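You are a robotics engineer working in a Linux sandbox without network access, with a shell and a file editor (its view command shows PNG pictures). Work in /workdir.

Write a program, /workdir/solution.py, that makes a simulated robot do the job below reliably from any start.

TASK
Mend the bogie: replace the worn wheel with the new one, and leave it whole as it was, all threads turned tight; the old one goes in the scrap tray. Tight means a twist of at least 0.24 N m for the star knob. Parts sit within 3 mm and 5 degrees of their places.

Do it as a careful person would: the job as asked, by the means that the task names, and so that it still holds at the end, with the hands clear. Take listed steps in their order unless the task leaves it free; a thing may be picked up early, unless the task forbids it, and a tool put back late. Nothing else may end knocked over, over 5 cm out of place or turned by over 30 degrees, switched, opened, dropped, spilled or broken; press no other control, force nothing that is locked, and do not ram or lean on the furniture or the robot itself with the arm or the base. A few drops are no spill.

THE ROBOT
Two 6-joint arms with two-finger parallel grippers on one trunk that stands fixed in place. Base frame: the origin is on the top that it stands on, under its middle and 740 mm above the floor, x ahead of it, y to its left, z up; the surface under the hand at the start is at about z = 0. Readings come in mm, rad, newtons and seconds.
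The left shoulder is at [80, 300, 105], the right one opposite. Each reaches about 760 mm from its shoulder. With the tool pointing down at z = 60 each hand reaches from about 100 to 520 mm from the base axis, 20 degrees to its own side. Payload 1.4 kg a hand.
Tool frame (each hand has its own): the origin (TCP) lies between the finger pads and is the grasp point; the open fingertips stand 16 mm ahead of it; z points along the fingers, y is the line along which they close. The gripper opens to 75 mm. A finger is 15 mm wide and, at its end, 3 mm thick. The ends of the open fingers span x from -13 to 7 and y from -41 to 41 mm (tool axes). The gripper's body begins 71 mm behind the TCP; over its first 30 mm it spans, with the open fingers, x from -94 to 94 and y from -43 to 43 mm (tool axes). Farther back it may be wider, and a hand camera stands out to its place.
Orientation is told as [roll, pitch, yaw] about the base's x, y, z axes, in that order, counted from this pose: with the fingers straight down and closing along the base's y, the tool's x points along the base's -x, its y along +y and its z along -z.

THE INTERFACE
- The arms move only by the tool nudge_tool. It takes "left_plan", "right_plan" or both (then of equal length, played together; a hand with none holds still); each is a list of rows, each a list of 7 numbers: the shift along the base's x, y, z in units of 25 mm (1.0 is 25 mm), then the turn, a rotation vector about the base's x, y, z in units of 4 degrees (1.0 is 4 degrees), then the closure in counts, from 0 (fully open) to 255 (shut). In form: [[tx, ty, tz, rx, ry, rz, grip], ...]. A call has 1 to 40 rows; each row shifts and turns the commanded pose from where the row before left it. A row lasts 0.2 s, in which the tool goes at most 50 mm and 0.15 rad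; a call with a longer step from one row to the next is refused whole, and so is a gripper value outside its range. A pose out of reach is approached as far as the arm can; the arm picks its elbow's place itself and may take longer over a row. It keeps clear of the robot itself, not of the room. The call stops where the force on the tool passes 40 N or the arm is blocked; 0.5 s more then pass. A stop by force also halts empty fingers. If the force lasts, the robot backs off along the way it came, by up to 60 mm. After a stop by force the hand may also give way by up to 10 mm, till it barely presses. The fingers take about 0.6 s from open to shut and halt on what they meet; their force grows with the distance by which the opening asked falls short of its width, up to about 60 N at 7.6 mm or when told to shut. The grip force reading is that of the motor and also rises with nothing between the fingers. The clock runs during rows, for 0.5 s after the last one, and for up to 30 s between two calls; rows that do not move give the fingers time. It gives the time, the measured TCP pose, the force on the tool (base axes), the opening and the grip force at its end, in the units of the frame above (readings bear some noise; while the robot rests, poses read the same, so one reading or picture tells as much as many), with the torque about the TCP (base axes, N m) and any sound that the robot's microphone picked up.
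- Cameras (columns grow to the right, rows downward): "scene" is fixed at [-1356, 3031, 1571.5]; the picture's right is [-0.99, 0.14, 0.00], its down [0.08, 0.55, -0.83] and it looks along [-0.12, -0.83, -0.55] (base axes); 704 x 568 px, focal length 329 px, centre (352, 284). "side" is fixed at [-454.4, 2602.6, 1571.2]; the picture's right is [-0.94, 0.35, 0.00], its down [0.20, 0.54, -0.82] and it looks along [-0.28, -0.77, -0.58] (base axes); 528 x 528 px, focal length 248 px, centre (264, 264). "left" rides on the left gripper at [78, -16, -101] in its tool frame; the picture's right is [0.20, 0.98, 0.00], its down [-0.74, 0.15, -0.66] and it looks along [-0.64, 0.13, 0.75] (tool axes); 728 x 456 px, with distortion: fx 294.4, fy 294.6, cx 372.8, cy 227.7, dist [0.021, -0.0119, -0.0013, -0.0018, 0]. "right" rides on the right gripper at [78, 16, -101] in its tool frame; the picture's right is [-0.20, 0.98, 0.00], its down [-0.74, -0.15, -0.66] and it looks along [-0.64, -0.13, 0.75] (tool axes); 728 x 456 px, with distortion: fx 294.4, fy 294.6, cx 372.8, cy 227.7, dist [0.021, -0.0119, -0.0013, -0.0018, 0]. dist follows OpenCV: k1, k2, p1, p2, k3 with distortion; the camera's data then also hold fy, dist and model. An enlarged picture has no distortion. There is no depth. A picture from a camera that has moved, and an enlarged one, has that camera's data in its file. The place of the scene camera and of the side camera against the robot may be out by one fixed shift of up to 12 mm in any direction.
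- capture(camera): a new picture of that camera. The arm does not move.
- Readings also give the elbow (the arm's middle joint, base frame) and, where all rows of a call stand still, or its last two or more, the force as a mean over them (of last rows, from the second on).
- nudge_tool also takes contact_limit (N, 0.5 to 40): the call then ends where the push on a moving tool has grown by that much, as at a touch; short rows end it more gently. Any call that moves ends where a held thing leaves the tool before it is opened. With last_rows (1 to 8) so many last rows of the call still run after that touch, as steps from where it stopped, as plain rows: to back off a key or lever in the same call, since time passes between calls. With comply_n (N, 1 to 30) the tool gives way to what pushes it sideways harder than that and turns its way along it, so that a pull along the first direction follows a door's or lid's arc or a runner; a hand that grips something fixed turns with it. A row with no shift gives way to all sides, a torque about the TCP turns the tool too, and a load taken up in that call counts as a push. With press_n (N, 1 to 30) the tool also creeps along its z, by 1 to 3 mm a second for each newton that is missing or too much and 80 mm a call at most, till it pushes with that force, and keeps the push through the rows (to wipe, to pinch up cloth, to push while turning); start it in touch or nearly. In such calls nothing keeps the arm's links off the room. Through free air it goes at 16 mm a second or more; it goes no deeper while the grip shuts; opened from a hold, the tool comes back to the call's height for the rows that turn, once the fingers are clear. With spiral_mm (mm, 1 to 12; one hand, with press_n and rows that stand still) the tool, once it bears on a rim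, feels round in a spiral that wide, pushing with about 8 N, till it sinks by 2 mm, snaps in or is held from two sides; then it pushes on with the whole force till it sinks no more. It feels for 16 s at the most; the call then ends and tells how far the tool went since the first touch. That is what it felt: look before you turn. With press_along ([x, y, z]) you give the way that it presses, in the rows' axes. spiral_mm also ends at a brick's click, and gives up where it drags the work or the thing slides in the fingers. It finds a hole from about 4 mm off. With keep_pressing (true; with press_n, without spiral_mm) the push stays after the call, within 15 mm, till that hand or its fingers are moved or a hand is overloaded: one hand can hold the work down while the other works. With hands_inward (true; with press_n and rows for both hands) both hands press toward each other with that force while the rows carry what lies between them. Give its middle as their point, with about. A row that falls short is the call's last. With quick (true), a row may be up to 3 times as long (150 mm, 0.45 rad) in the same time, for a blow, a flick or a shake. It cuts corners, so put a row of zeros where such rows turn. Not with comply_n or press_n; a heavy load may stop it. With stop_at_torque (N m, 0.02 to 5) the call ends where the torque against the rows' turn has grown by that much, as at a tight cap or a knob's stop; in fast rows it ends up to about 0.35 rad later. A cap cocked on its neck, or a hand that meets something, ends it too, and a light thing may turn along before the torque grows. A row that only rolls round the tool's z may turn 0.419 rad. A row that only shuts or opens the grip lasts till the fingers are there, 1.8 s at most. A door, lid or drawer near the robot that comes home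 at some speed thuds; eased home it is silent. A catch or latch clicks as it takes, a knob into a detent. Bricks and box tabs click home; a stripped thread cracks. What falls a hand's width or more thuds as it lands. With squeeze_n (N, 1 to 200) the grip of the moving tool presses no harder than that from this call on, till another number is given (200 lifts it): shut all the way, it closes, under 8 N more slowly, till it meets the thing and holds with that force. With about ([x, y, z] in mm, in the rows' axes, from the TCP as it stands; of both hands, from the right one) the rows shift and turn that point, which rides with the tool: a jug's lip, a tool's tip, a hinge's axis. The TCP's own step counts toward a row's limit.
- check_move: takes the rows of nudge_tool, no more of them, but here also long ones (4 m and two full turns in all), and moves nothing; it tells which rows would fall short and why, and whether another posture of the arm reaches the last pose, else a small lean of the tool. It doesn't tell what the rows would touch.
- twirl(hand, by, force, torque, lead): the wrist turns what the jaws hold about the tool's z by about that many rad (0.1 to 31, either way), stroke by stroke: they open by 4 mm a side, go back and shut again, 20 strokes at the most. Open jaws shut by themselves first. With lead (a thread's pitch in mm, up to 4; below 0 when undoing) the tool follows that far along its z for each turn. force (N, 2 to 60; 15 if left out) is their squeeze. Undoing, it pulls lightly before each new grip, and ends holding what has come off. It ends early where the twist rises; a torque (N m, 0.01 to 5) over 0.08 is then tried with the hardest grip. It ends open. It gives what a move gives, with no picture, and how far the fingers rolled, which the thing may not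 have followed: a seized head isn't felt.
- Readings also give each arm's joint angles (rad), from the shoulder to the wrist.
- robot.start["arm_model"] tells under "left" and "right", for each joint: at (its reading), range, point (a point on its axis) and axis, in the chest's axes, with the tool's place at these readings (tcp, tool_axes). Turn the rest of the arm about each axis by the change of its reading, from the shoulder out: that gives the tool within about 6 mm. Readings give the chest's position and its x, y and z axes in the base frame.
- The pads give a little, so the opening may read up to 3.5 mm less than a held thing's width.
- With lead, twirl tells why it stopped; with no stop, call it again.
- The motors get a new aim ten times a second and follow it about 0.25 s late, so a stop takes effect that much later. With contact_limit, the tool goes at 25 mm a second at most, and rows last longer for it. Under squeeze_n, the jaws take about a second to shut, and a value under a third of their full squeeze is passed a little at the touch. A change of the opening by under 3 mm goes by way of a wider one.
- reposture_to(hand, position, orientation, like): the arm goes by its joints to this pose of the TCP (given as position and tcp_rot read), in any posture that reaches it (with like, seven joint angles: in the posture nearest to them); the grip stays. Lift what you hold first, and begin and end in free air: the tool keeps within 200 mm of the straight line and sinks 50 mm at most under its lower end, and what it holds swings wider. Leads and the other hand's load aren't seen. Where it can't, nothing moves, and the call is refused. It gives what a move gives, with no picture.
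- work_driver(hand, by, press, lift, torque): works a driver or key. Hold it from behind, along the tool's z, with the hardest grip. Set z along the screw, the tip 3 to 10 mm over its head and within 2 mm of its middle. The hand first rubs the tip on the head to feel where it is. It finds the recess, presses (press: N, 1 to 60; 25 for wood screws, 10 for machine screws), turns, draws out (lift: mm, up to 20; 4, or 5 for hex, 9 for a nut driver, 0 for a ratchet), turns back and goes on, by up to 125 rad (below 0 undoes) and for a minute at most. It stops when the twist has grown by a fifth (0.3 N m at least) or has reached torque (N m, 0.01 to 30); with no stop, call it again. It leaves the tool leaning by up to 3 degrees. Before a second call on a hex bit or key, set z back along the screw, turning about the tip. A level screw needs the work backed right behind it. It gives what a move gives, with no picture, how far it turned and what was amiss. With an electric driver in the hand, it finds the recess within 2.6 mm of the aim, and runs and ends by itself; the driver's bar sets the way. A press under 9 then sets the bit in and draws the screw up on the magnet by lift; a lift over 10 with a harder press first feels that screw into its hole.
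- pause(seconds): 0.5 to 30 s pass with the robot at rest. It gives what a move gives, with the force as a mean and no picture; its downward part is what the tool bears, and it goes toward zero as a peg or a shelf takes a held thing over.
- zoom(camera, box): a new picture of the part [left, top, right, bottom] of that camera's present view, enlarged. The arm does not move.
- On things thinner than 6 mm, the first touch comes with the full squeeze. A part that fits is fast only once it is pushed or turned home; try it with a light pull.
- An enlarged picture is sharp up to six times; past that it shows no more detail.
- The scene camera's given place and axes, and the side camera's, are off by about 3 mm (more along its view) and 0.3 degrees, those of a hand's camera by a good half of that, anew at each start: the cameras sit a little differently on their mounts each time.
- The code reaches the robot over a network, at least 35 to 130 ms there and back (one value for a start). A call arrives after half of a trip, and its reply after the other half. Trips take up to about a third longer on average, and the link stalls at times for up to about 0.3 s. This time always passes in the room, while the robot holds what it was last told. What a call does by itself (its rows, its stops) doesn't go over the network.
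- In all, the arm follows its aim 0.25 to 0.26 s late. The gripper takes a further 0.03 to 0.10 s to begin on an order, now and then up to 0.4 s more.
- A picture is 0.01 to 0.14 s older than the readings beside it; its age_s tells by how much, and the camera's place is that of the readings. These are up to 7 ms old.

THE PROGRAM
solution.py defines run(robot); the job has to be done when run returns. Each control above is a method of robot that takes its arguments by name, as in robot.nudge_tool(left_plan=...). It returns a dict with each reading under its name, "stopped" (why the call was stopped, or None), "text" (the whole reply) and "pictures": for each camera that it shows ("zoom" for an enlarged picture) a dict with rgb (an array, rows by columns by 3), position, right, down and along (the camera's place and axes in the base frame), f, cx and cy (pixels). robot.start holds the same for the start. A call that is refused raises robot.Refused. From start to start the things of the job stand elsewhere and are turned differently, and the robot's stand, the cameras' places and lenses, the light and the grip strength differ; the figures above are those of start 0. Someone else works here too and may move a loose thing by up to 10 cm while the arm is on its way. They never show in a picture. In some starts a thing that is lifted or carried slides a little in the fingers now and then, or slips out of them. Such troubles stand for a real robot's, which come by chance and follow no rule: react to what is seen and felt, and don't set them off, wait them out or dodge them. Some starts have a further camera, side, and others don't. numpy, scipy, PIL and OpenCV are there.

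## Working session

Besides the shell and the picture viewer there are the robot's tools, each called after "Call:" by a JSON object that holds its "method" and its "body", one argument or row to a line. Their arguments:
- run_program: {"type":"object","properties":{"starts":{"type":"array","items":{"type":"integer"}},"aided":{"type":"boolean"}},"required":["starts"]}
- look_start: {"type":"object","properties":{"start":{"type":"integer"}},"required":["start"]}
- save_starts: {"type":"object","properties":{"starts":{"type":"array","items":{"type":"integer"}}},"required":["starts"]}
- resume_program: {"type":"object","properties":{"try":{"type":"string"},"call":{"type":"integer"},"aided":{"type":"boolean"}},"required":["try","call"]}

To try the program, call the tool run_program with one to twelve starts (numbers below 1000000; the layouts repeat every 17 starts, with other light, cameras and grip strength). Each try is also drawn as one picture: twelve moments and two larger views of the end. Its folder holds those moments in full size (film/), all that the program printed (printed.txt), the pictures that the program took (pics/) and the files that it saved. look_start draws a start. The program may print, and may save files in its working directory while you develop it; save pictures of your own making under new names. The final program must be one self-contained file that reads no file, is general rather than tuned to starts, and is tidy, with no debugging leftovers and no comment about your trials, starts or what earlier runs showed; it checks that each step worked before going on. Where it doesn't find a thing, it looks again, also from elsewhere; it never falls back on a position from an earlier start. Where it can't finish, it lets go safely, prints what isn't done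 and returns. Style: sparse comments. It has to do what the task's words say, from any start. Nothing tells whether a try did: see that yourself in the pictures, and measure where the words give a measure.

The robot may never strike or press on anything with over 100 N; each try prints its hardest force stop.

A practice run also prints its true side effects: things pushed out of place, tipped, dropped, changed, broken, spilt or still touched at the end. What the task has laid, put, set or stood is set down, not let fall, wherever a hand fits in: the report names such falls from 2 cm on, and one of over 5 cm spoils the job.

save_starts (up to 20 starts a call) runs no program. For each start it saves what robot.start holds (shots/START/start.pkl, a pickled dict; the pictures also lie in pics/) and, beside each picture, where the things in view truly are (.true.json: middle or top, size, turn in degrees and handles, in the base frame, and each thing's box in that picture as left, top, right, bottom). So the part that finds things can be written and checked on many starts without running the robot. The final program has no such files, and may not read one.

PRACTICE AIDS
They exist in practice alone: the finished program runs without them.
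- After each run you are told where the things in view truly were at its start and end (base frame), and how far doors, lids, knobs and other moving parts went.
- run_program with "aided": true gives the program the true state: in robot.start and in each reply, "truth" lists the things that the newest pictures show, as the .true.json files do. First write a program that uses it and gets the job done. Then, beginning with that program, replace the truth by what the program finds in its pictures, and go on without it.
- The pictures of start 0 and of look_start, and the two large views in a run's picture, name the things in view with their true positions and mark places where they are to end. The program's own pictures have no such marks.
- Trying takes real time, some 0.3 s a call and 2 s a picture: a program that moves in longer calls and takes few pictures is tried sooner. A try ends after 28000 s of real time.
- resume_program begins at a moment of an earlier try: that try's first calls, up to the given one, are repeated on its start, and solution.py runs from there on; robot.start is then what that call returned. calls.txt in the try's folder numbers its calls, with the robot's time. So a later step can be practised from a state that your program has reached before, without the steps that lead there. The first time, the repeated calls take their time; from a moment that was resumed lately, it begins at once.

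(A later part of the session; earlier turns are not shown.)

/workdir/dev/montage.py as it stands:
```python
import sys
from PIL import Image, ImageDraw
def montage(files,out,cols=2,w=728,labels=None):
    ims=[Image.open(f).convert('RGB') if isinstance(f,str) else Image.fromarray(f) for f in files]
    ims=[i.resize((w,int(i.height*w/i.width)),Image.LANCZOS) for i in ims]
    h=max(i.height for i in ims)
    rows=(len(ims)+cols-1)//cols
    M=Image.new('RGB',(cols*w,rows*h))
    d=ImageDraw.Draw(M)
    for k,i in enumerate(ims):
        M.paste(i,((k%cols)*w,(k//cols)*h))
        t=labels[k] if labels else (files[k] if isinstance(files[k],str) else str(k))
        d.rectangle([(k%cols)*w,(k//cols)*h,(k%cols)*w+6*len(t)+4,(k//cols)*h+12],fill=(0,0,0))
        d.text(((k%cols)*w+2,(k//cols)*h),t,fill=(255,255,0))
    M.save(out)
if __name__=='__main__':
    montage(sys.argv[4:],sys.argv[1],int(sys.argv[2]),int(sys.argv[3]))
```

```bash
cd /workdir && cat src/e_job.py
```

```text
# ---------------------------------------------------------------- the job

NEAR_FINGERS, FINGERTIPS = [130, 0, 610, 300], [250, 130, 490, 280]
PITCH, THREAD = 1.25, 7.5
TIGHT = 0.55  # N m as read, which leaves room for the wrist's friction over the 0.24 N m asked


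class Part(Body):
    """A loose thing. The fingers take it where it is `across` wide, with the TCP `grip` over its foot."""

    def __init__(self, name, solids, seat=None, across=0.0, grip=0.0):
        super().__init__(solids, seat)
        self.name, self.seat, self.across, self.grip = name, seat, across, grip
        self.points = np.vstack([s.edges[::4, :3] for s in solids])
        self.size = np.ptp(self.points, axis=0)
        self.round = across > 0.8 * self.size[0]

    def on_stud(self):
        return (self.seat is not None and norm(self.xy - self.seat[:2, 3]) < 4
                and self.pose[2, 3] < STUD_TOP and tilt_of(self.pose) < 0.2)

    def over_seat(self):
        return self.pose[2, 3] - self.seat[2, 3]


class Job:
    def __init__(self, robot):
        self.arms = [Arm(robot, "left"), Arm(robot, "right")]
        self.fixed, self.parts = [], []
        self.trunk = Body(robot_shape(), np.eye(4))
        self.cells = np.mgrid[-100:800:10, -700:700:10, 0:1].reshape(3, -1).T.astype(float)
        self.bare = np.zeros(len(self.cells), bool)

    def things(self, but=None):
        return self.fixed + [part for part in self.parts if part is not but and part.pose is not None]

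    # ------------------------------------------------------------ seeing

    def look(self, arm, box=None):
        """Takes a picture, and corrects the arm by where the bogie's frame is in it."""
        arm.residue = np.zeros(6)
        view, origin = arm.picture(box), pose(arm.tool[:3, 3])
        anchors = [body for body in self.things() if body in self.fixed or not arm.calibrated and body.on_stud()]
        if anchors:
            bogie, others = joined(anchors, origin), [body for body in self.things() if body not in anchors]
            reaches = (12, 6, 4, 2.5) if arm.calibrated else (30, 20, 12, 6, 3)
            if track(view, bogie, others + [arm.hand()], arm.uncertainty()[1], reaches) > 0.5:
                arm.correct(origin @ inv(bogie.pose) @ arm.tool, bogie.spread)
                view.camera, view.anchored = arm.tool @ arm.mount, True
        if arm.held:
            arm.held.pose = arm.tool @ arm.hold
        if arm.calibrated:
            pixels = view.project(self.cells)
            self.bare |= view.shows(pixels) & (view.chance(pixels, MAT) > 0.7)
        return view

    def confirm(self, arm, view, part, spread):
        """Moves a part to where the picture shows it, if that is near where it is thought to be."""
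        body, score = best_fit(view, [Body(part.solids, part.pose)], self.things(part) + [arm.hand()],
                               spread, (24, 12, 6, 4, 2.5))
        if score > 0.35:
            part.pose = body.pose
        return score > 0.35

    def find(self, arm, view, part):
        """Looks for a part all over a picture."""
        others, guesses = self.things(part) + [arm.hand(), self.trunk], []
        last_yaw = 0.0 if part.pose is None else yaw_of(part.pose)
        for middle, yaw in footprints(view, part.solids[0].colour, 0.6 * part.size[2],
                                      (0.5 * part.size[0], 2.2 * part.size[0]), others):
            guesses.append(Body(part.solids, flat(*middle, 0, last_yaw + wrap(yaw - last_yaw, np.pi))))
        body, score = best_fit(view, guesses, others, doubt(20, 20, 3, 0.02, 0.02, 0.4), (20, 12, 6, 4, 2.5))
        if score > 0.35:
            part.pose = body.pose
        return score > 0.35

    def outward(self, arm, bearing, reach, z, spin=0.0):
        return fingers_down(arm.shoulder + reach * np.array([np.cos(bearing), np.sin(bearing)]), z, bearing + spin)

    def lookouts(self, arm):
        """Poses near the shoulder from which the hand's camera sees the table."""
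        bearings = np.array([-0.2, -1.0, -1.6, 0.6]) * np.sign(arm.shoulder[1])
        return ([arm.leaned(self.outward(arm, b, 194, 230), 0.4) for b in bearings]
                + [self.outward(arm, b, 160, 150) for b in bearings[[3, 0, 1, 2]]])

    def over_bogie(self, arm):
        middle = self.fixed[0].xy
        reach = min(norm(middle - arm.shoulder) - 10, 340)
        return [self.outward(arm, arm.bearing(middle) - 0.12 * spin, reach, 130, spin) for spin in (0, 1.2, -1.2)]

    def retire(self, arm):
        self.travel(arm, self.outward(arm, 0.5 * np.sign(arm.shoulder[1]), 170, 145))

    def ready(self, arm):
        """Gets the other arm out of the way, and calibrates this one if it is new to the work."""
        for other in self.arms:
            if other is not arm and other.calibrated and abs(other.tool[1, 3]) < abs(other.shoulder[1]):
                self.retire(other)
        if arm.calibrated:
            return
        if arm is not self.arm:
            self.unfold(arm)
        sightings = 0
        for target in self.over_bogie(arm):
            self.travel(arm, target)
            sightings += self.look(arm).anchored
        arm.calibrated = True
        if not sightings:
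            raise Failed(f"the {arm.side} hand doesn't see the bogie")

    def unfold(self, arm):
        """Draws the hand in from its start, and learns from the fingertips how its camera sits."""
        arm.move(self.outward(arm, 0, 180, 155))
        for bearing in (0.6, -1.2, 0):
            arm.move(self.outward(arm, bearing * np.sign(arm.shoulder[1]), 170, 155))
            view, hand = arm.picture(FINGERTIPS), arm.hand()
            if track(view, hand, [], doubt(1.6, 1.6, 1.6, 0.003, 0.003, 0.003), (24, 16, 8, 4, 2.5)) > 0.55:
                arm.mount = inv(hand.pose) @ view.camera
                return

    def find_bogie(self):
        arm = self.arm
        self.unfold(arm)
        for target in self.lookouts(arm):
            arm.move(target)
            body, score, side = find_bogie(arm.picture(), arm.hand())
            if score > 0.45:
                break
        else:
            raise Failed("the bogie isn't to be seen")
        # The readings err mostly by a turn about the TCP, so the bogie is levelled about that point.
        level = shifted(arm.tool, (0, 0, 0), np.cross(body.pose[:3, 2], UP)) @ inv(arm.tool) @ body.pose
        B = flat(*level[:2, 3], 0, yaw_of(level))
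        arm.correct(B @ inv(body.pose) @ arm.tool, doubt(4, 4, 4, 0.015, 0.015, 0.015))
        self.fixed = [Body(frame_shape(), B), Body(wheel_shape(ORANGE), B @ flat(-side * STUD_X, 0, WHEEL_SEAT))]
        axle = B @ flat(side * STUD_X, 0, WHEEL_SEAT)
        self.worn = Part("worn wheel", wheel_shape(BROWN), axle, 52, 26)
        self.new = Part("new wheel", wheel_shape(ORANGE), axle, 52, 26)
        self.guard = Part("guard", guard_shape(), B @ flat(0, 0, GUARD_SEAT), 32, 31)
        self.knobs = [Part(name, knob_shape(), B @ flat(s * STUD_X, 0, KNOB_SEAT), 34, 22)
                      for name, s in (("right knob", 1), ("left knob", -1))]
        self.tray = Part("scrap tray", tray_shape())
        self.new.pose = None
        self.parts = [self.worn, self.new, self.guard, self.tray] + self.knobs
        self.ready(arm)
        self.trunk.pose = arm.base

    def search(self, *parts):
        """Looks for parts from where the hand is, then from all round, then with the other hand."""
        missing = list(parts)
        for arm in self.arms:
            self.ready(arm)
            for target in [None] + self.lookouts(arm) + self.over_bogie(arm):
                if target is not None:
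                    self.travel(arm, target)
                view = self.look(arm)
                missing = [part for part in missing if not self.find(arm, view, part)]
                if not missing:
                    return
        raise Failed(f"the {missing[0].name} isn't to be found")

    def check_hold(self, arm):
        if abs(arm.width - arm.held.across) > 6:
            part, arm.held = arm.held, None
            raise Failed(f"the {part.name} isn't in the fingers")

    def inspect_hold(self, arm):
        """Measures how the part lies in the fingers."""
        self.check_hold(arm)
        if not self.confirm(arm, self.look(arm, NEAR_FINGERS), arm.held, doubt(4, 4, 4, 0.08, 0.08, 0.2)):
            raise Failed(f"the {arm.held.name} isn't seen in the fingers")
        arm.hold = inv(arm.tool) @ arm.held.pose

    # ------------------------------------------------------------ moving things

    def bulk(self, arm, opening):
        points = hand_points(opening)
        return np.vstack([points, apply(arm.hold, arm.held.points)]) if arm.held else points

    def travel(self, arm, target):
        """Takes the hand to a pose, rising over the things on the way."""
        points, things = self.bulk(arm, arm.width), self.things(arm.held)
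        poses = [arm.tool] + [arm.truly(q)[0] for q in arm.route([target], 25, 0.25)]
        heights = np.array([T[2, 3] for T in poses])
        needed = heights.copy()
        for i, T in enumerate(poses):
            while clearance(apply(raised(T, needed[i] - heights[i]), points), things) < 9:
                needed[i] += 4
        lifted = np.pad(np.where(needed > heights, needed, 0), 1)
        needed = np.max([heights, lifted[:-2], lifted[1:-1], lifted[2:]], axis=0)
        needed = np.minimum(np.maximum.accumulate(needed), np.maximum.accumulate(needed[::-1])[::-1])
        arrived = arm.move(*map(raised, poses, needed - heights), target, quick=arm.held is None)
        if arm.held:
            self.check_hold(arm)
        if not arrived:
            raise Failed("the arm was stopped on its way")

    def easiest(self, arm, choices, part):
        """Of (cost, pose) choices for the tool, the cheapest that is in reach and keeps the hand clear."""
        points, things = self.bulk(arm, part.across + 14), self.things(part) + [self.trunk]
        gaps = [clearance(apply(T, points), things) for _, T in choices]
        costs = [cost + 8 * max(0, 14 - gap) for (cost, _), gap in zip(choices, gaps)]
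        for i in np.argsort(costs):
            if gaps[i] > 0 and arm.posture(choices[i][1], lean=0.04) is not None:
                return choices[i][1]
        return None

    def grasp(self, arm, part, leans=(0, 0.1)):
        """The best pose from which an arm can take a part, or None."""
        bearing = arm.bearing(part.xy)
        if part.round:
            yaws = [(10 * abs(spin), bearing + spin) for spin in np.linspace(-1.8, 1.8, 13)]
        else:
            yaws = [(0, yaw_of(part.pose) + np.pi / 2), (60, yaw_of(part.pose) - np.pi / 2)]
        upright = [(cost, fingers_down(part.xy, part.pose[2, 3] + part.grip, yaw) @ pose((2, 0, 0))) for cost, yaw in yaws]
        return self.easiest(arm, [(cost * (1 + 20 * lean) + 300 * lean, arm.leaned(T, lean))
                                  for cost, T in upright for lean in leans], part)

    def lean_for(self, arm, part, place):
        """How far the fingers must lean to bring a part to a place."""
        for lean in np.arange(0, 1, 0.1):
            spins = (0, 1.6) if lean == 0 else (0,)
            poses = [fingers_down(place[:2], place[2] + part.grip, arm.bearing(place) + spin) for spin in spins]
            if any(arm.posture(arm.leaned(T, lean)) is not None for T in poses):
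                return lean
        raise Failed(f"the place for the {part.name} is out of reach")

    def approach(self, arm, part):
        """Brings the open hand just over a part, following it if it has been moved."""
        for _ in range(5):
            grasp, before = self.grasp(arm, part, (0, 0.1, 0.2, 0.3)), part.pose
            if grasp is None:
                raise Failed(f"the {part.name} can't be taken where it lies")
            self.travel(arm, raised(grasp, 30))
            if not self.confirm(arm, self.look(arm, NEAR_FINGERS), part, doubt(8, 8, 2, 0.02, 0.02, 0.3)):
                self.search(part)
            elif norm(between(before, part.pose)[:3]) < 12:
                return
        raise Failed(f"the {part.name} isn't where it was seen")

    def reach_down(self, arm, part, grasp, *way, **options):
        """Brings the open fingers down on both sides of a part."""
        arm.move(*way, raised(grasp, 10), grasp, opening=part.across + 14, **options)
        if norm(between(grasp, arm.tool)[:3]) > 9 or not arm.settle(grasp, 2.5, 3):
            raise Failed(f"the fingers don't get round the {part.name}")

    def pick(self, arm, part, lean=0.0):
        self.approach(arm, part)
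        grasp = self.grasp(arm, part, lean + np.array([0, 0.1, 0.2, 0.3]))
        if grasp is None:
            raise Failed(f"the {part.name} can't be taken where it lies")
        self.reach_down(arm, part, grasp, raised(grasp, 25))
        arm.follow([arm.q], opening=0)
        self.lift(arm, part)

    def lift(self, arm, part):
        """Lifts what the fingers have shut on clear of the table or its stud."""
        arm.held, arm.hold = part, inv(arm.tool) @ part.pose
        self.check_hold(arm)
        arm.move(raised(arm.tool, STUD_TOP + 11 - part.pose[2, 3] if part.on_stud() else 16), stride=8)
        self.inspect_hold(arm)

    def release(self, arm):
        """Opens, rises, and tells whether the part is seen to have stayed."""
        part, arm.held = arm.held, None
        arm.move(raised(arm.tool, max(30, STUD_TOP + 28 - arm.tool[2, 3] if part.on_stud() else 0)),
                 stride=15, opening=part.across + 14)
        return self.confirm(arm, self.look(arm, NEAR_FINGERS), part, doubt(4, 4, 3, 0.03, 0.03, 0.2))

    def set_down(self, arm, target):
        part, place = arm.held, target @ arm.hold
        self.travel(arm, raised(target, 14))
        self.inspect_hold(arm)
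        target = shifted(target, place[:3, 3] - (target @ arm.hold)[:3, 3])
        arm.move(raised(target, -3), stride=5, touching=True)
        if not self.release(arm):
            raise Failed(f"the {part.name} isn't where it was set down")

    def free_spot(self, arm, near, room=32):
        """A pose that sets the held part on bare mat near a point, with room around it and in the working arm's reach."""
        part, choices = arm.held, []
        things = self.things(part) + [self.trunk]
        spots = self.cells[self.bare & (apply(inv(self.fixed[0].pose), self.cells)[:, 1] < -40)]
        for one in (arm, self.arm):
            spots = spots[np.abs(norm(spots[:, :2] - one.shoulder) - 270) < 115]
        for spot in spots[np.argsort(norm(spots[:, :2] - near))]:
            swing = wrap(arm.bearing(spot) - yaw_of(arm.tool))
            for turn in [swing, swing - 0.9, swing + 0.9] if part.round else [0, swing]:
                place = flat(*spot, yaw_of(part.pose) + turn)
                under = np.all(np.abs(apply(inv(place), self.cells)) < part.size / 2 + 10, axis=1)
                if self.bare[under].all() and clearance(apply(place, part.points), things) > room:
                    choices.append((norm(spot[:2] - near) + 15 * abs(turn - swing * part.round), place @ inv(arm.hold)))
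            if len(choices) > 200:
                break
        target = self.easiest(arm, choices, part)
        if target is None:
            raise Failed(f"there is no room to set the {part.name} down")
        return target

    # ------------------------------------------------------------ the knobs' threads

    def on_knob(self, knob, spin, lift=0.0):
        xy = knob.seat[:2, 3]
        return fingers_down(xy, knob.pose[2, 3] + knob.grip + lift, self.arm.bearing(xy) + spin) @ pose((2, 0, 0))

    def spin(self, knob):
        return wrap(yaw_of(self.arm.tool) - self.arm.bearing(knob.xy))

    def stroke_end(self, knob, way):
        """The farthest that the hand can spin on a knob, one way or the other."""
        for spin in way * np.arange(2.2, 0.5, -0.04):
            if self.arm.posture(self.on_knob(knob, spin + 0.03 * way), lean=0.1) is not None:
                return spin
        raise Failed(f"the {knob.name} is out of reach")

    def regrip(self, knob, spin):
        """Opens, swings back over the knob and comes down on it again."""
        way = [self.on_knob(knob, s, 20) for s in (self.spin(knob), spin)]
        self.reach_down(self.arm, knob, self.on_knob(knob, spin), *way, quick=True)

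    def turn(self, knob, spin, lean_on=0.0, pull=0.0, **options):
        """Shuts on the knob and turns it along its thread, aiming lean_on mm too low, and pull mm up at the end."""
        arm, start = self.arm, self.spin(knob)
        spins = np.linspace(start, spin, int(abs(spin - start) / 0.33) + 2)[1:]
        way = [self.on_knob(knob, s, (s - start) * PITCH / (2 * np.pi) - lean_on) for s in spins]
        done = arm.move(*way, raised(way[-1], pull), opening=0 if arm.opening else None, touching=True, **options)
        if abs(arm.width - knob.across) > 6:
            raise Failed(f"the fingers have lost the {knob.name}")
        turned = self.spin(knob) - start
        rise = np.clip(turned * PITCH / (2 * np.pi), -knob.over_seat(), THREAD - knob.over_seat())
        knob.pose = knob.pose @ flat(0, 0, rise, turned)
        return done

    def gauge(self, knob):
        """Measures from above how high a knob stands on its stud."""
        self.travel(self.arm, self.on_knob(knob, np.clip(self.spin(knob), -1.2, 1.2), 25))
        if not self.confirm(self.arm, self.look(self.arm, NEAR_FINGERS), knob, doubt(1, 1, 4, 0.02, 0.02, 0.5)):
            raise Failed(f"the {knob.name} isn't seen on its stud")
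        knob.pose = flat(*knob.seat[:2, 3], max(knob.pose[2, 3], KNOB_SEAT), yaw_of(knob.pose))

    def unscrew(self, knob):
        self.gauge(knob)
        first, last = self.stroke_end(knob, -1), self.stroke_end(knob, 1)
        for _ in range(20):
            self.regrip(knob, first)
            before = self.arm.tool[2, 3]
            self.turn(knob, last, pull=9, quick=True)
            rise = self.arm.tool[2, 3] - before
            if rise > 5:
                knob.pose = flat(*knob.xy, min(knob.pose[2, 3] + rise, STUD_TOP - 1), yaw_of(knob.pose))
                return self.lift(self.arm, knob)
        raise Failed(f"the {knob.name} doesn't come off")

    def tighten(self, knob):
        arm = self.arm
        self.fit(knob)
        self.gauge(knob)
        first, last = self.stroke_end(knob, 1), self.stroke_end(knob, -1)
        for _ in range(20):
            self.regrip(knob, first)
            if self.turn(knob, last, lean_on=1.5, quick=bool(knob.over_seat() > 1.2), stop_at_torque=0.25):
                continue
            while arm.torque[2] < TIGHT and self.spin(knob) > last + 0.2:
                arm.send([arm.aim + arm.posture(self.on_knob(knob, self.spin(knob) - 0.1), 0.4)
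                          - arm.posture(self.on_knob(knob, self.spin(knob)), 0.4)])
            if arm.torque[2] >= TIGHT:
                arm.follow([arm.q])
                arm.move(raised(arm.tool, 25), opening=knob.across + 14)
                self.gauge(knob)
                if knob.over_seat() > 2:
                    raise Failed(f"the {knob.name} binds before it is home")
                return
        raise Failed(f"the {knob.name} doesn't come tight")

    # ------------------------------------------------------------ the steps

    def take(self, part, lean=0.0):
        """Gets a part into the working hand; the other one first brings it over if it lies too far."""
        arm, helper = self.arms
        if arm.held is part:
            return
        if part in self.knobs and part.on_stud():
            return self.unscrew(part)
        reaches = [norm(part.xy - one.shoulder) for one in self.arms]
        if not part.on_stud() and reaches[0] > max(420, reaches[1]):
            self.ready(helper)
            self.pick(helper, part)
            self.set_down(helper, self.free_spot(helper, part.xy, 45))
        self.ready(arm)
        self.pick(arm, part, lean)

    def lay_aside(self, part):
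        if self.arm.held is part or clearance(apply(part.pose, part.points), self.fixed) < 5 or part.pose[2, 3] > 10:
            self.take(part)
            self.set_down(self.arm, self.free_spot(self.arm, part.xy))

    def in_tray(self, part):
        x, y, z = apply(inv(self.tray.pose) @ part.pose, part.points.mean(0))
        return max(abs(x), abs(y)) < 50 and z < 35

    def scrap(self, part):
        arm, tray = self.arm, self.tray
        if self.in_tray(part) and not arm.held:
            return
        self.take(part, self.lean_for(arm, part, np.r_[tray.xy + 20 * unit(arm.shoulder - tray.xy), 10]))
        for _ in range(4):
            swing, before = arm.bearing(tray.xy) - yaw_of(arm.tool), tray.pose
            target = self.easiest(arm, [(np.hypot(x, y) + 15 * abs(spin),
                                         flat(*apply(tray.pose, (x, y, 4)), yaw_of(part.pose) + swing + spin) @ inv(arm.hold))
                                        for x in (-26, -13, 0, 13, 26) for y in (-26, -13, 0, 13, 26)
                                        for spin in np.linspace(-1.6, 1.6, 9)], part)
            if target is None:
                raise Failed("the scrap tray is out of reach")
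            self.travel(arm, raised(target, 45))
            if not self.confirm(arm, self.look(arm), tray, doubt(12, 12, 3, 0.01, 0.01, 0.1)):
                self.search(tray)
            elif norm(between(before, tray.pose)[:3]) < 5:
                self.set_down(arm, target)
                break
        if arm.held or not self.in_tray(part):
            raise Failed(f"the {part.name} isn't in the tray")

    def fit(self, part):
        """Slides a part down over its stud or studs."""
        arm = self.arm
        depth = THREAD if part in self.knobs else 0.0
        if not arm.held and part.on_stud() and part.over_seat() < depth + 2.5:
            return
        self.take(part)
        over = raised(part.seat, STUD_TOP + 6 - part.seat[2, 3])
        if part.round:
            start = yaw_of(part.pose) - yaw_of(part.seat) + arm.bearing(over[:3, 3]) - yaw_of(arm.tool)
            turns = [(10 * abs(spin - 0.3), start + spin) for spin in np.linspace(-2, 2, 21)]
        else:
            turns = [(0, 0), (60, np.pi)]
        choices = [(cost + 400 * lean, arm.leaned(over @ flat(0, 0, 0, turn) @ inv(arm.hold), lean))
                   for cost, turn in turns for lean in (0, 0.05, 0.1)]
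        target = self.easiest(arm, choices, part)
        if target is None:
            raise Failed(f"the {part.name} can't be brought over its place")
        over = flat(*over[:3, 3], yaw_of(target @ arm.hold))
        self.travel(arm, raised(target, 5))
        for _ in range(5):
            arm.settle(over @ inv(arm.hold), 0.5, 3, arm.hold[:3, 3])
            self.inspect_hold(arm)
            miss = between(over, part.pose)
            if norm(miss[:2]) < 0.8 and abs(miss[2]) < 4 and (part.round or abs(miss[5]) < 0.012):
                break
        else:
            raise Failed(f"the {part.name} doesn't come to rest over its place")
        target = shifted(arm.tool, -miss[:3])
        for z, slack in ((STUD_TOP - 8, 5), (part.seat[2, 3] + depth - 3, 5.5)):
            arm.move(raised(target, z - over[2, 3]), stride=5, touching=True)
            if part.pose[2, 3] > z + slack:
                raise Failed(f"the {part.name} doesn't go down over its stud")
        if not (self.release(arm) and part.on_stud() and part.over_seat() < depth + 2.5):
            raise Failed(f"the {part.name} doesn't sit in its place")

    def back_off(self, arm):
        """Gets the hand clear after a mishap, keeping what it holds."""
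        if arm.held:
            self.lift(arm, arm.held)
        elif arm.tool[2, 3] < 115:
            arm.move(raised(arm.tool, 115 - arm.tool[2, 3]), stride=15, opening=min(WIDE_OPEN, max(arm.width + 14, 48)))

    def attempt(self, step, part):
        trouble = None
        for _ in range(6):
            try:
                if trouble:
                    for arm in self.arms:
                        self.back_off(arm)
                    if not self.arm.held and not part.on_stud():
                        self.search(part)
                return step(part)
            except Failed as error:
                trouble = error
                print(f"trouble: {error}")
        raise trouble

    def steps(self):
        return ([(self.lay_aside, part, f"take off the {part.name}") for part in self.knobs + [self.guard]]
                + [(self.scrap, self.worn, "put the worn wheel in the scrap tray")]
                + [(self.fit, part, f"fit the {part.name}") for part in (self.new, self.guard)]
                + [(self.tighten, knob, f"screw the {knob.name} tight") for knob in self.knobs])


def run(robot):
    job = Job(robot)
    job.find_bogie()
    job.search(job.new, job.tray)
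    for step, part, _ in job.steps():
        job.attempt(step, part)
    job.retire(job.arm)
```

```bash
cd /workdir && cat dev/harness.py dev/full.py dev/mk.sh dev/common.py dev/sh.py
```

```text
# ---- dev harness
import pickle, time, os, sys
np.set_printoptions(precision=2,suppress=True,linewidth=190)
DEG=np.array([1,1,1,57.3,57.3,57.3])
STD=('clock','left_','right_','chest','left joints','right joints')
class Rec:
    def __init__(s,robot): s._r=robot; s.start=robot.start; s.Refused=robot.Refused; s.log=[]; s.n=0; s.verbose=False
    def __getattr__(s,name):
        if name.startswith('__'): raise AttributeError(name)
        def f(**kw):
            t0=time.time(); r=getattr(s._r,name)(**kw); s.n+=1; r['real']=time.time()-t0
            r2=dict(r); r2['pictures']={k:{**v,'rgb':cv2.imencode('.png',v['rgb'])[1]} for k,v in r['pictures'].items()}
            s.log.append((s.n,name,kw,r2)); s.last=r
            ex=[l for l in r['text'].split('\n') if l and not l.startswith(STD)]
            if name not in('capture','zoom') and (ex or r['stopped']): print(f'  [{s.n}] {name}',r['stopped'] or '',' | '.join(ex)[:300])
            return r
        return f
    def save(s): pickle.dump(s.log,open('log.pkl','wb'))
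def brief(a): return f'tool {a.tool[:3,3]} tilt {np.degrees(unrot(a.tool[:3,:3]@FINGERS_DOWN))} F {a.force} w {a.width} lag {((a.aim-a.q)*1000).round()}'
def truth(robot,*names):
    return [(t['name'],t['centre'],t['yaw'],t['tilt']) for t in robot.last.get('truth',[]) if 'centre' in t and any(n in t['name'] for n in names)]
def overlay(v,bodies,name):
    im=v.rgb.clip(0,255).astype('u1')
    for b in bodies:
        if not hasattr(b,'debug'): continue
        local,found,normals,w,miss=b.debug[:5]
        for p,m,ww in zip(found-normals*miss[:,None],miss,w):
            q=tuple(int(x) for x in np.clip(p*16,-1e6,1e6))
            cv2.circle(im,q,12,(0,0,255) if ww<.1 else (0,255,255) if abs(m)<1.2 else (255,0,255),-1,cv2.LINE_AA,4)
    cv2.imwrite(name,im[::-1,::-1,::-1])

class _P(pickle.Pickler):
    def persistent_id(s,o):
        if isinstance(o,Rec): return 'robot'
        if (isinstance(o,type) or callable(o) and hasattr(o,'__code__')) and globals().get(getattr(o,'__name__',''))is o and o.__module__==__name__: return o.__name__
class _U(pickle.Unpickler):
    def persistent_load(s,n): return s.robot if n=='robot' else globals()[n]
def dump(robot,obj):
    with open(f's{robot.n:03}.pkl','wb') as f: _P(f).dump(obj)
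def load(robot,run,n):
    u=_U(open(f'/workdir/runs/{run}/s{n:03}.pkl','rb')); u.robot=robot; robot.n=n; return u.load()

RESUME=None
_track=track; _best=best_fit; R=None; CUR={}
def track(view,body,others,spread,reaches=(16,8,4,2.5)):
    sh=_track(view,body,others,spread,reaches); body.share=sh
    if CUR.get('n')!=R.n: CUR.update(n=R.n,b=[])
    CUR['b'].append(body); overlay(view,CUR['b'],f'o{R.n:03}.jpg'); return sh
def note(*a):
    with open('trace.txt','a') as f: print(R.n,*a,file=f)
def best_fit(*a):
    b,sc=_best(*a); CUR['score']=(round(float(sc),2),round(float(getattr(b,'share',0)),2),len(a[1])); return b,sc
def pz(T): return f'{T[:3,3].round(1)} yaw {np.degrees(yaw_of(T)):.1f} tilt {np.degrees(tilt_of(T)):.1f}' if T is not None else None
def wrapm(cls,name,after):
    f=getattr(cls,name)
    def g(s,*a,**k):
        pre=(R.n,a[0].tool if a and isinstance(a[0],Arm) else None); r=f(s,*a,**k); after(s,r,pre,*a,**k); return r
    setattr(cls,name,g)
def near(p): return [t[1:] for t in truth(R,p.name.split()[-1]) if p.pose is None or norm(t[1][:2]-p.xy)<45]
wrapm(Job,'look',lambda s,r,pre,arm,box=None: note('look',arm.side[0],r.anchored,round(getattr(CUR['b'][-1],'share',0),2),(between(pre[1],arm.tool)*DEG).round(1)))
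wrapm(Job,'confirm',lambda s,r,pre,arm,v,p,*a: note('  confirm',p.name,r,CUR['score'],pz(p.pose),near(p)))
wrapm(Job,'find',lambda s,r,pre,arm,v,p,*a: note('  find',p.name,r,CUR['score'],pz(p.pose),near(p)))
wrapm(Job,'turn',lambda s,r,pre,k,*a,**kw: note('turn',r,R.last['clock'],'over',round(k.over_seat(),2),'spin',round(s.spin(k),2),(between(s.on_knob(k,s.spin(k)),s.arm.tool)*DEG).round(1),s.arm.force,s.arm.torque[2],s.arm.width,near(k)))
wrapm(Arm,'settle',lambda s,r,pre,T,*a,**k: R.n>pre[0] and note('  settle',r,R.n-pre[0],(between(T,s.tool)*DEG).round(1)))
def run(robot):
    global R
    R=robot=Rec(robot); t0=time.time(); job=None
    try:
        if RESUME: job,first=load(robot,*RESUME)
        else:
            job=Job(robot); job.find_bogie(); note('flaws',job.arm.flaws*np.r_[[1000]*12,1,1,1]); job.search(job.new,job.tray); first=0
        for i,(step,part,words) in enumerate(job.steps()):
            if i<first: continue
            dump(robot,(job,i)); note('STEP',words); job.attempt(step,part)
        print('done')
    except Failed as e: print('FAILED',e,robot.n)
    finally:
        robot.save(); print('real',round(time.time()-t0),'cpu',round(time.process_time()))
    job.arm.held=None; job.back_off(job.arm); job.retire(job.arm)
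_print=print
def print(*a,**k):
    _print(*a,**k)
    if 'file' not in k: note('PRINT',*a)
#!/bin/bash
cd /workdir; if [ -z "$1" ]; then cat src/*.py > solution.py; else cat src/*.py dev/harness.py "$@" > solution.py; fi; python3 -m py_compile solution.py && rm -rf __pycache__
import sys,pickle,glob,time,json,os; sys.path.insert(0,'/workdir/dev')
for _f in sorted(glob.glob('/workdir/src/*.py')): exec(compile(open(_f).read(),_f,'exec'))
from show import pics
from montage import montage
np.set_printoptions(precision=2,suppress=True,linewidth=170)
def draw(v,bodies,s=1.0):
    im=cv2.resize(v.rgb.clip(0,255).astype('u1'),None,fx=s,fy=s,interpolation=cv2.INTER_CUBIC)
    for b in bodies:
        if not hasattr(b,'debug'): continue
        local,found,normals,w,miss=b.debug[:5]
        for p,m,ww in zip(v.project(apply(b.pose,local)),miss,w):
            q=tuple(int(x) for x in np.clip(((p+.5)*s-.5)*16,-1e6,1e6))
            cv2.circle(im,q,14,(0,0,255) if ww<.1 else (0,255,255) if abs(m)<1.2 else (255,0,255),-1,cv2.LINE_AA,4)
    return im[::-1,::-1].copy()
def toolp(r,h): return pose(r[h+'_position'],Rotation.from_euler('xyz',r[h+'_tcp_rot']).as_matrix()@FINGERS_DOWN)
DEG=np.array([1,1,1,57.3,57.3,57.3])
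class FakeRobot:
    def __init__(s,start=0): s.start=pickle.load(open(f'/workdir/shots/{start}/start.pkl','rb'))
def log(run): return pickle.load(open(f'/workdir/runs/{run}/log.pkl','rb'))
def pic_of(e):
    p=dict(list(e[3]['pictures'].values())[0]); p['rgb']=cv2.imdecode(p['rgb'],1); return p
from common import *
L={e[0]:e for e in log(sys.argv[1]) if e[3]['pictures']}
idx=[int(i) for i in sys.argv[4:]]
montage([pic_of(L[i])['rgb'][::-1,::-1].copy() for i in idx],'pics/a.png',int(sys.argv[2]),int(sys.argv[3]),[str(i) for i in idx])
```

```bash
cd /workdir && dev/mk.sh dev/full.py && wc -l solution.py
```

```text
1266 solution.py
```

Call:
{"method": "run_program", "body": {
  "starts": [0,2,3,4],
  "aided": true
}}

```text
start 0: the program ran to its end; ended at 327 s after 143 calls; force stops 0; side effects: shuttle wheel worn is still touched; picture: runs/019_start0/film.png
truly, at the start (base frame, mm): scrap tray top [259.0, 480.0, 4.0], turned -90.0 degrees; leaflet middle [536.0, 202.0, 133.0], turned -93.0 degrees; scrap tray middle [259.0, 480.0, 18.0], turned -90.0 degrees
truly, at the end (base frame, mm): wheel middle [259.0, 248.0, 38.0], turned -90.0 degrees; wheel middle [358.0, 46.0, 13.0], turned 29.0 degrees; wheel guard middle [114.0, 143.0, 13.0], turned -90.0 degrees; star knob middle [182.0, 217.0, 9.0], turned 132.0 degrees; star knob middle [185.0, 129.0, 9.0], turned 144.0 degrees; worn wheel middle [195.0, 393.0, 131.0], turned -40.0 degrees; scrap tray top [259.0, 480.0, 4.0], turned -90.0 degrees; scrap tray middle [259.0, 480.0, 18.0], turned -90.0 degrees; leaflet middle [536.0, 202.0, 133.0], turned -93.0 degrees
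trouble: the fingers don't get round the right knob
trouble: the fingers don't get round the right knob
trouble: the fingers don't get round the right knob
trouble: the scrap tray is out of reach
trouble: the scrap tray is out of reach
trouble: the scrap tray is out of reach
trouble: the scrap tray is out of reach
trouble: the scrap tray is out of reach
trouble: the scrap tray is out of reach
FAILED the scrap tray is out of reach 142
real 557 cpu 23

start 2: the program ran to its end; ended at 367 s after 170 calls; force stops 0; side effects: shuttle wheel worn is still touched; picture: runs/019_start2/film.png
truly, at the start (base frame, mm): wheel middle [448.0, 91.0, 38.0], turned 180.0 degrees; wheel middle [25.0, 109.0, 13.0], turned -112.0 degrees; wheel guard middle [400.0, 91.0, 65.0], turned -180.0 degrees; star knob middle [448.0, 91.0, 70.0], turned -180.0 degrees; star knob middle [352.0, 91.0, 70.0], turned -180.0 degrees; worn wheel middle [352.0, 91.0, 38.0], turned 180.0 degrees; scrap tray top [680.0, 91.0, 4.0], turned -180.0 degrees; leaflet middle [427.0, -123.0, 133.0], turned -171.0 degrees; scrap tray middle [680.0, 91.0, 18.0], turned -180.0 degrees
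truly, at the end (base frame, mm): wheel middle [448.0, 91.0, 38.0], turned 180.0 degrees; wheel middle [25.0, 109.0, 13.0], turned -112.0 degrees; wheel guard middle [307.0, 230.0, 13.0], turned -180.0 degrees; star knob middle [425.0, 193.0, 9.0], turned 157.0 degrees; star knob middle [361.0, 170.0, 9.0], turned -78.0 degrees; worn wheel middle [217.0, 380.0, 132.0], turned -106.0 degrees; scrap tray top [680.0, 91.0, 4.0], turned -180.0 degrees; leaflet middle [427.0, -123.0, 133.0], turned -171.0 degrees
trouble: the fingers don't get round the right knob
trouble: the fingers don't get round the right knob
  [88] nudge_tool  left hand out of reach, approached as far as the arm can: row 9 (row 9: joint 4 at its end (1 is at the shoulder); short by 5.0 mm and 0.262 rad)
  [96] nudge_tool  left hand out of reach, approached as far as the arm can: row 10 (row 10: joint 4 at its end (1 is at the shoulder); short by 3.0 mm and 0.314 rad)
trouble: the fingers don't get round the left knob
  [107] nudge_tool  left hand out of reach, approached as far as the arm can: row 7 (row 7: joint 4 at its end (1 is at the shoulder); short by 2.0 mm and 0.07 rad)
trouble: the fingers don't get round the left knob
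  [117] nudge_tool  left hand out of reach, approached as far as the arm can: row 8 (row 8: joint 4 at its end (1 is at the shoulder); short by 3.0 mm and 0.314 rad)
trouble: the fingers don't get round the left knob
trouble: the worn wheel isn't seen in the fingers
trouble: the worn wheel isn't seen in the fingers
trouble: the worn wheel isn't seen in the fingers
trouble: the worn wheel isn't seen in the fingers
trouble: the worn wheel isn't seen in the fingers
trouble: the worn wheel isn't seen in the fingers
FAILED the worn wheel isn't seen in the fingers 169
real 569 cpu 23

start 3: the program ran to its end; ended at 154 s after 90 calls; force stops 0; side effects: none; picture: runs/019_start3/film.png
truly, at the start (base frame, mm): scrap tray top [309.0, 430.0, 4.0], turned -90.0 degrees; scrap tray middle [309.0, 430.0, 18.0], turned -90.0 degrees; leaflet middle [579.0, 105.0, 133.0], turned -83.0 degrees
truly, at the end (base frame, mm): wheel middle [309.0, 198.0, 38.0], turned -90.0 degrees; wheel middle [145.0, -151.0, 13.0], turned -65.0 degrees; wheel guard middle [309.0, 150.0, 65.0], turned -90.0 degrees; star knob middle [309.0, 198.0, 70.0], turned -90.0 degrees; star knob middle [309.0, 102.0, 75.0], turned -88.0 degrees; worn wheel middle [309.0, 102.0, 38.0], turned -90.0 degrees; scrap tray top [309.0, 430.0, 4.0], turned -90.0 degrees; scrap tray middle [309.0, 430.0, 18.0], turned -90.0 degrees; leaflet middle [579.0, 105.0, 133.0], turned -83.0 degrees
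trouble: the fingers don't get round the right knob
trouble: the fingers don't get round the right knob
trouble: the fingers don't get round the right knob
trouble: the fingers don't get round the right knob
trouble: the fingers don't get round the right knob
trouble: the fingers don't get round the right knob
FAILED the fingers don't get round the right knob 88
real 261 cpu 8

start 4: the program ran to its end; ended at 296 s after 124 calls; force stops 0; side effects: shuttle wheel worn is still touched; picture: runs/019_start4/film.png
truly, at the start (base frame, mm): wheel middle [430.0, 199.0, 13.0], turned 34.0 degrees; scrap tray top [309.0, 430.0, 4.0], turned -90.0 degrees; scrap tray middle [309.0, 430.0, 18.0], turned -90.0 degrees; leaflet middle [638.0, 241.0, 133.0], turned -83.0 degrees
truly, at the end (base frame, mm): wheel middle [309.0, 198.0, 38.0], turned -90.0 degrees; wheel middle [430.0, 199.0, 13.0], turned 34.0 degrees; wheel guard middle [158.0, 148.0, 13.0], turned -89.0 degrees; star knob middle [227.0, 200.0, 9.0], turned 101.0 degrees; star knob middle [230.0, 91.0, 9.0], turned -11.0 degrees; worn wheel middle [204.0, 381.0, 132.0], turned -40.0 degrees; scrap tray top [309.0, 430.0, 4.0], turned -90.0 degrees; scrap tray middle [309.0, 430.0, 18.0], turned -90.0 degrees
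trouble: the fingers don't get round the right knob
trouble: the fingers don't get round the right knob
trouble: the fingers don't get round the left knob
trouble: the scrap tray is out of reach
trouble: the scrap tray is out of reach
trouble: the scrap tray is out of reach
trouble: the scrap tray is out of reach
trouble: the scrap tray is out of reach
trouble: the scrap tray is out of reach
FAILED the scrap tray is out of reach 123
real 499 cpu 19
```

```bash
cd /workdir && cut -c1-230 runs/019_start0/trace.txt
```

```text
17 look l True 0.84 [-4.5 -1.1 -1.  -0.  -0.2  0. ]
19 look l True 0.9 [ 0.9  0.2  0.4  0.  -0.3 -0.4]
21 look l True 0.86 [-0.3 -0.9  0.2  0.  -0.1 -0.2]
21 flaws [ 15.56  -3.82  -4.61 -40.64   8.86  10.9    0.38   0.27  -0.72  -0.65  -0.72  -1.05 -12.84   3.63  -0.11]
22 look l True 0.91 [ 0.2  0.1 -0.5 -0.   0.  -0. ]
22   find new wheel True (0.39, 0.63, 3) [347.8  42.8  -0.2] yaw 41.3 tilt 0.2 [([358.0, 46.0, 13.0], 29.0, 0)]
22   find scrap tray False (0.0, 0.0, 0) None [([259.0, 480.0, 18.0], -90.0, 0)]
24 look l True 0.91 [ 2.  -0.8  0.8 -0.9  0.1 -0.2]
24   find scrap tray True (0.42, 0.84, 1) [272.  483.   -1.5] yaw 87.1 tilt 0.2 [([259.0, 480.0, 18.0], -90.0, 0)]
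24 STEP take off the right knob
26 look l True 0.77 [-0.1  1.  -0.5  0.2 -0.   0.1]
26   confirm right knob True (0.77, 0.92, 1) [254.1 152.2  62. ] yaw -93.1 tilt 0.1 [([259.0, 152.0, 70.0], -90.0, 0)]
28   settle True 1 [-1.2 -0.5  0.3  0.4 -0.  -0.1]
29 turn True 52.2 over 0.84 spin 2.14 [-1.4  0.3  0.   1.1  0.6 -0. ] [ -2.4   1.1 -10.1] -0.09 32.5 [([259.0, 152.0, 71.0], 152.0, 0)]
31 turn True 60.4 over 1.68 spin 2.13 [-0.5  0.7 -0.1  1.3  0.5 -0. ] [-2.5  0.2 -9.9] -0.09 32.5 [([259.0, 152.0, 72.0], 34.0, 0)]
32 PRINT trouble: the fingers don't get round the right knob
35 look l True 0.89 [-1.5 -0.4 -0.8  0.   0.1 -0.1]
35   confirm right knob True (0.5, 0.65, 1) [254.4 152.2  63.6] yaw 31.2 tilt 0.0 [([259.0, 152.0, 72.0], 34.0, 0)]
39   settle True 3 [ 1.6 -1.8 -1.5 -0.2 -0.3 -0.2]
40 turn True 79.5 over 2.44 spin 2.13 [-1.6 -1.2 -1.7  0.6  1.2 -0. ] [-3.  -0.5 -8.3] -0.11 32.5 [([259.0, 152.0, 73.0], -84.0, 0)]
42 turn True 88.7 over 3.28 spin 2.14 [-1.7 -0.9 -1.3  0.6  1.2 -0. ] [ -2.2   0.7 -10.3] -0.06 32.2 [([259.0, 152.0, 74.0], 159.0, 0)]
44 turn True 97.7 over 4.12 spin 2.14 [-2.2 -2.1 -0.2  0.3  1.2 -0. ] [-1.5 -0.6 -9.3] -0.07 31.9 [([259.0, 152.0, 75.0], 42.0, 0)]
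53   settle False 8 [-3.1  3.7  5.3  0.4  0.2  0.2]
53 PRINT trouble: the fingers don't get round the right knob
56 look l True 0.86 [-0.5 -0.6  0.1 -0.1  0.  -0. ]
56   confirm right knob True (0.5, 0.63, 1) [254.3 152.3  66.2] yaw 39.5 tilt 0.0 [([259.0, 152.0, 75.0], 42.0, 0)]
59   settle True 2 [ 0.4 -2.2 -1.3 -0.3 -0.1 -0.6]
60 turn True 124.0 over 5.07 spin 2.13 [-1.5 -0.7 -1.6  0.9  1.1 -0. ] [ -4.3   0.6 -10.2] -0.06 31.9 [([259.0, 152.0, 76.0], -77.0, 0)]
62 turn True 133.1 over 5.91 spin 2.13 [-1.4 -0.4 -0.9  0.5  1.1 -0. ] [-3.5  0.9 -8.9] -0.1 31.9 [([259.0, 152.0, 76.0], 163.0, 0)]
64 turn True 142.1 over 6.75 spin 2.13 [-2.2 -2.7  0.4  0.2  1.6 -0. ] [ -3.4   1.9 -10. ] -0.06 31.9 [([259.0, 152.0, 77.0], 43.0, 0)]
73   settle False 8 [-1.4  2.8  3.1  0.4 -0.1 -0. ]
73 PRINT trouble: the fingers don't get round the right knob
76 look l True 0.87 [ 0.3  0.2 -0.1  0.1 -0.   0.1]
76   confirm right knob True (0.56, 0.71, 1) [254.3 152.3  68.8] yaw 40.9 tilt 0.1 [([259.0, 152.0, 77.0], 44.0, 0)]
79   settle True 2 [ 0.4 -1.2 -1.  -0.  -0.2  0.1]
80 turn True 168.2 over 7.5 spin 2.15 [ 1.1 -2.5  6.2 -0.3  1.   0. ] [-0.1  2.5 -2.5] -0.06 31.9 [([261.0, 152.0, 86.0], -75.0, 1)]
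82 look l True 0.72 [ 0.7  0.3  0.3  0.1 -0.2  0.1]
82   confirm right knob True (0.73, 0.8, 1) [257.  151.4  88.7] yaw -78.3 tilt 1.1 [([262.0, 151.0, 99.0], -75.0, 1)]
84 look l False 0.3 [-0.3 -0.2  0.1 -0.1  0.1 -0.1]
84   confirm right knob True (0.8, 0.89, 1) [179.7 128.9  13.4] yaw 141.8 tilt 0.8 [([186.0, 128.0, 22.0], 145.0, 2)]
87 look l False 0.37 [0. 0. 0. 0. 0. 0.]
87   confirm right knob True (0.66, 0.76, 1) [178.3 130.    0. ] yaw 140.9 tilt 0.4 [([185.0, 129.0, 9.0], 144.0, 0)]
87 STEP take off the left knob
89 look l True 0.78 [ 1.4 -0.4  0.4  0.  -0.2  0.2]
89   confirm left knob True (0.5, 0.63, 1) [259.1 248.2  61.5] yaw -92.5 tilt 0.1 [([259.0, 248.0, 70.0], -90.0, 0)]
91 turn True 192.3 over 0.85 spin 2.18 [-0.6  0.6 -0.3  1.   0.9 -0. ] [ -2.1  -0.8 -10.7] -0.09 31.9 [([259.0, 248.0, 71.0], 156.0, 0)]
93 turn True 201.5 over 1.71 spin 2.17 [-0.1  1.2 -0.1  0.9  0.8 -0. ] [ -3.3  -0.4 -10.8] -0.09 32.2 [([259.0, 248.0, 72.0], 41.0, 0)]
95 turn True 211.1 over 2.56 spin 2.17 [-0.1 -0.6  0.1  0.6  0.8 -0. ] [ -3.3  -1.  -10.1] -0.09 32.8 [([259.0, 248.0, 73.0], -72.0, 0)]
97 turn True 220.3 over 3.42 spin 2.17 [-0.1  1.2  0.3  0.6  0.7 -0. ] [ -2.2  -0.9 -10.8] -0.12 32.5 [([259.0, 248.0, 74.0], 176.0, 0)]
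99 turn True 229.9 over 4.27 spin 2.17 [ 0.4  0.2 -0.2  0.7  1.  -0. ] [ -2.1  -1.3 -10.2] -0.12 32.2 [([259.0, 248.0, 75.0], 62.0, 0)]
101 turn True 239.1 over 5.12 spin 2.18 [ 0.2 -1.1 -0.2  0.3  0.7 -0. ] [-0.9 -0.8 -9.9] -0.09 31.9 [([259.0, 248.0, 76.0], -53.0, 0)]
103 turn True 248.5 over 5.98 spin 2.18 [-0.6  0.4  0.2  1.   0.8 -0. ] [ -1.7  -0.5 -13.6] -0.08 32.5 [([259.0, 248.0, 76.0], -167.0, 0)]
105 turn True 257.8 over 6.83 spin 2.17 [-0.5  1.7 -0.5  0.7  0.8 -0. ] [ -2.7  -1.3 -10.6] -0.11 32.8 [([259.0, 248.0, 77.0], 79.0, 0)]
107 turn True 267.2 over 7.5 spin 2.19 [ 0.5  2.4  9.   0.2  0.3 -0. ] [-0.8  1.5 -1.8] -0.03 32.5 [([259.0, 248.0, 87.0], -33.0, 1)]
109 look l True 0.79 [-0.8 -0.3 -1.  -0.   0.7 -0.3]
109   confirm left knob True (0.7, 0.81, 1) [260.1 249.1  91.2] yaw -35.3 tilt 1.3 [([260.0, 248.0, 101.0], -32.0, 1)]
112 look l True 0.67 [-0.4  2.9  0.9  0.1 -0.3  0.4]
112   confirm left knob True (0.78, 0.86, 1) [180.5 223.1  16.3] yaw 129.3 tilt 1.6 [([183.0, 218.0, 24.0], 132.0, 1)]
115 look l True 0.71 [-0.5 -0.1 -0.3  0.1  0.  -0.1]
115   confirm left knob True (0.85, 0.95, 1) [179.6 222.7   1.3] yaw 128.7 tilt 1.8 [([182.0, 217.0, 9.0], 132.0, 0)]
115 STEP take off the guard
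117 look l True 0.76 [ 0.6 -1.8  0.3 -0.3 -0.2 -0.1]
117   confirm guard True (0.91, 0.93, 1) [256.6 200.2  52. ] yaw -92.8 tilt 0.1 [([259.0, 200.0, 65.0], -90.0, 0)]
121 look l True 0.78 [ 1.   0.8  0.4 -0.  -0.1  0.3]
121   confirm guard True (0.95, 0.98, 1) [256.7 200.3  84.9] yaw -92.7 tilt 0.5 [([259.0, 200.0, 98.0], -90.0, 0)]
123 look l False 0.0 [-1.1 -0.  -0.5  0.1  0.2 -0.2]
123   confirm guard True (0.96, 0.99, 1) [109.3 150.8  16.4] yaw -92.9 tilt 0.1 [([115.0, 144.0, 29.0], -90.0, 0)]
126 look l True 0.98 [-0.2  0.7 -0.3  0.   0.1  0.1]
126   confirm guard True (0.96, 0.99, 1) [107.9 150.3   0. ] yaw -92.8 tilt 0.4 [([114.0, 143.0, 13.0], -90.0, 0)]
126 STEP put the worn wheel in the scrap tray
128 look l True 0.77 [ 0.4 -0.7  0.2 -0.  -0.2 -0.1]
128   confirm worn wheel True (0.72, 0.81, 1) [254.2 152.   24.7] yaw -89.8 tilt 0.2 [([259.0, 152.0, 38.0], -90.0, 0)]
132 look l True 0.8 [ 0.1  0.7  0.2 -0.   0.1  0. ]
132   confirm worn wheel True (0.83, 0.91, 1) [253.5 152.5  85.1] yaw -90.3 tilt 1.5 [([259.0, 152.0, 98.0], -90.0, 1)]
132 PRINT trouble: the scrap tray is out of reach
134 look l True 0.8 [ 0.2 -0.1  0.3 -0.1 -0.1  0.1]
134   confirm worn wheel True (0.81, 0.9, 1) [254.4 151.9  99.7] yaw -90.6 tilt 1.4 [([259.0, 152.0, 113.0], -90.0, 1)]
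134 PRINT trouble: the scrap tray is out of reach
136 look l True 0.81 [ 0.3  0.  -0.3 -0.1 -0.1  0. ]
136   confirm worn wheel True (0.8, 0.9, 1) [254.6 151.8 113.7] yaw -91.0 tilt 1.3 [([259.0, 152.0, 127.0], -90.0, 0)]
136 PRINT trouble: the scrap tray is out of reach
138 look l True 0.82 [-0.   0.1  0.3  0.1 -0.   0.1]
138   confirm worn wheel True (0.79, 0.89, 1) [254.2 152.1 129.3] yaw -91.4 tilt 1.1 [([259.0, 152.0, 143.0], -90.0, 0)]
138 PRINT trouble: the scrap tray is out of reach
140 look l True 0.83 [-0.4 -0.4 -0.1  0.1  0.1 -0.2]
140   confirm worn wheel True (0.79, 0.9, 1) [255.4 151.4 147.1] yaw -91.7 tilt 2.4 [([259.0, 152.0, 160.0], -90.0, 3)]
140 PRINT trouble: the scrap tray is out of reach
142 look l True 0.82 [-0.3 -0.5  0.1 -0.1  0.1 -0. ]
142   confirm worn wheel True (0.78, 0.89, 1) [256.1 150.  163.8] yaw -91.7 tilt 6.8 [([259.0, 151.0, 177.0], -90.0, 7)]
142 PRINT trouble: the scrap tray is out of reach
142 PRINT FAILED the scrap tray is out of reach 142
142 PRINT real 557 cpu 23
```

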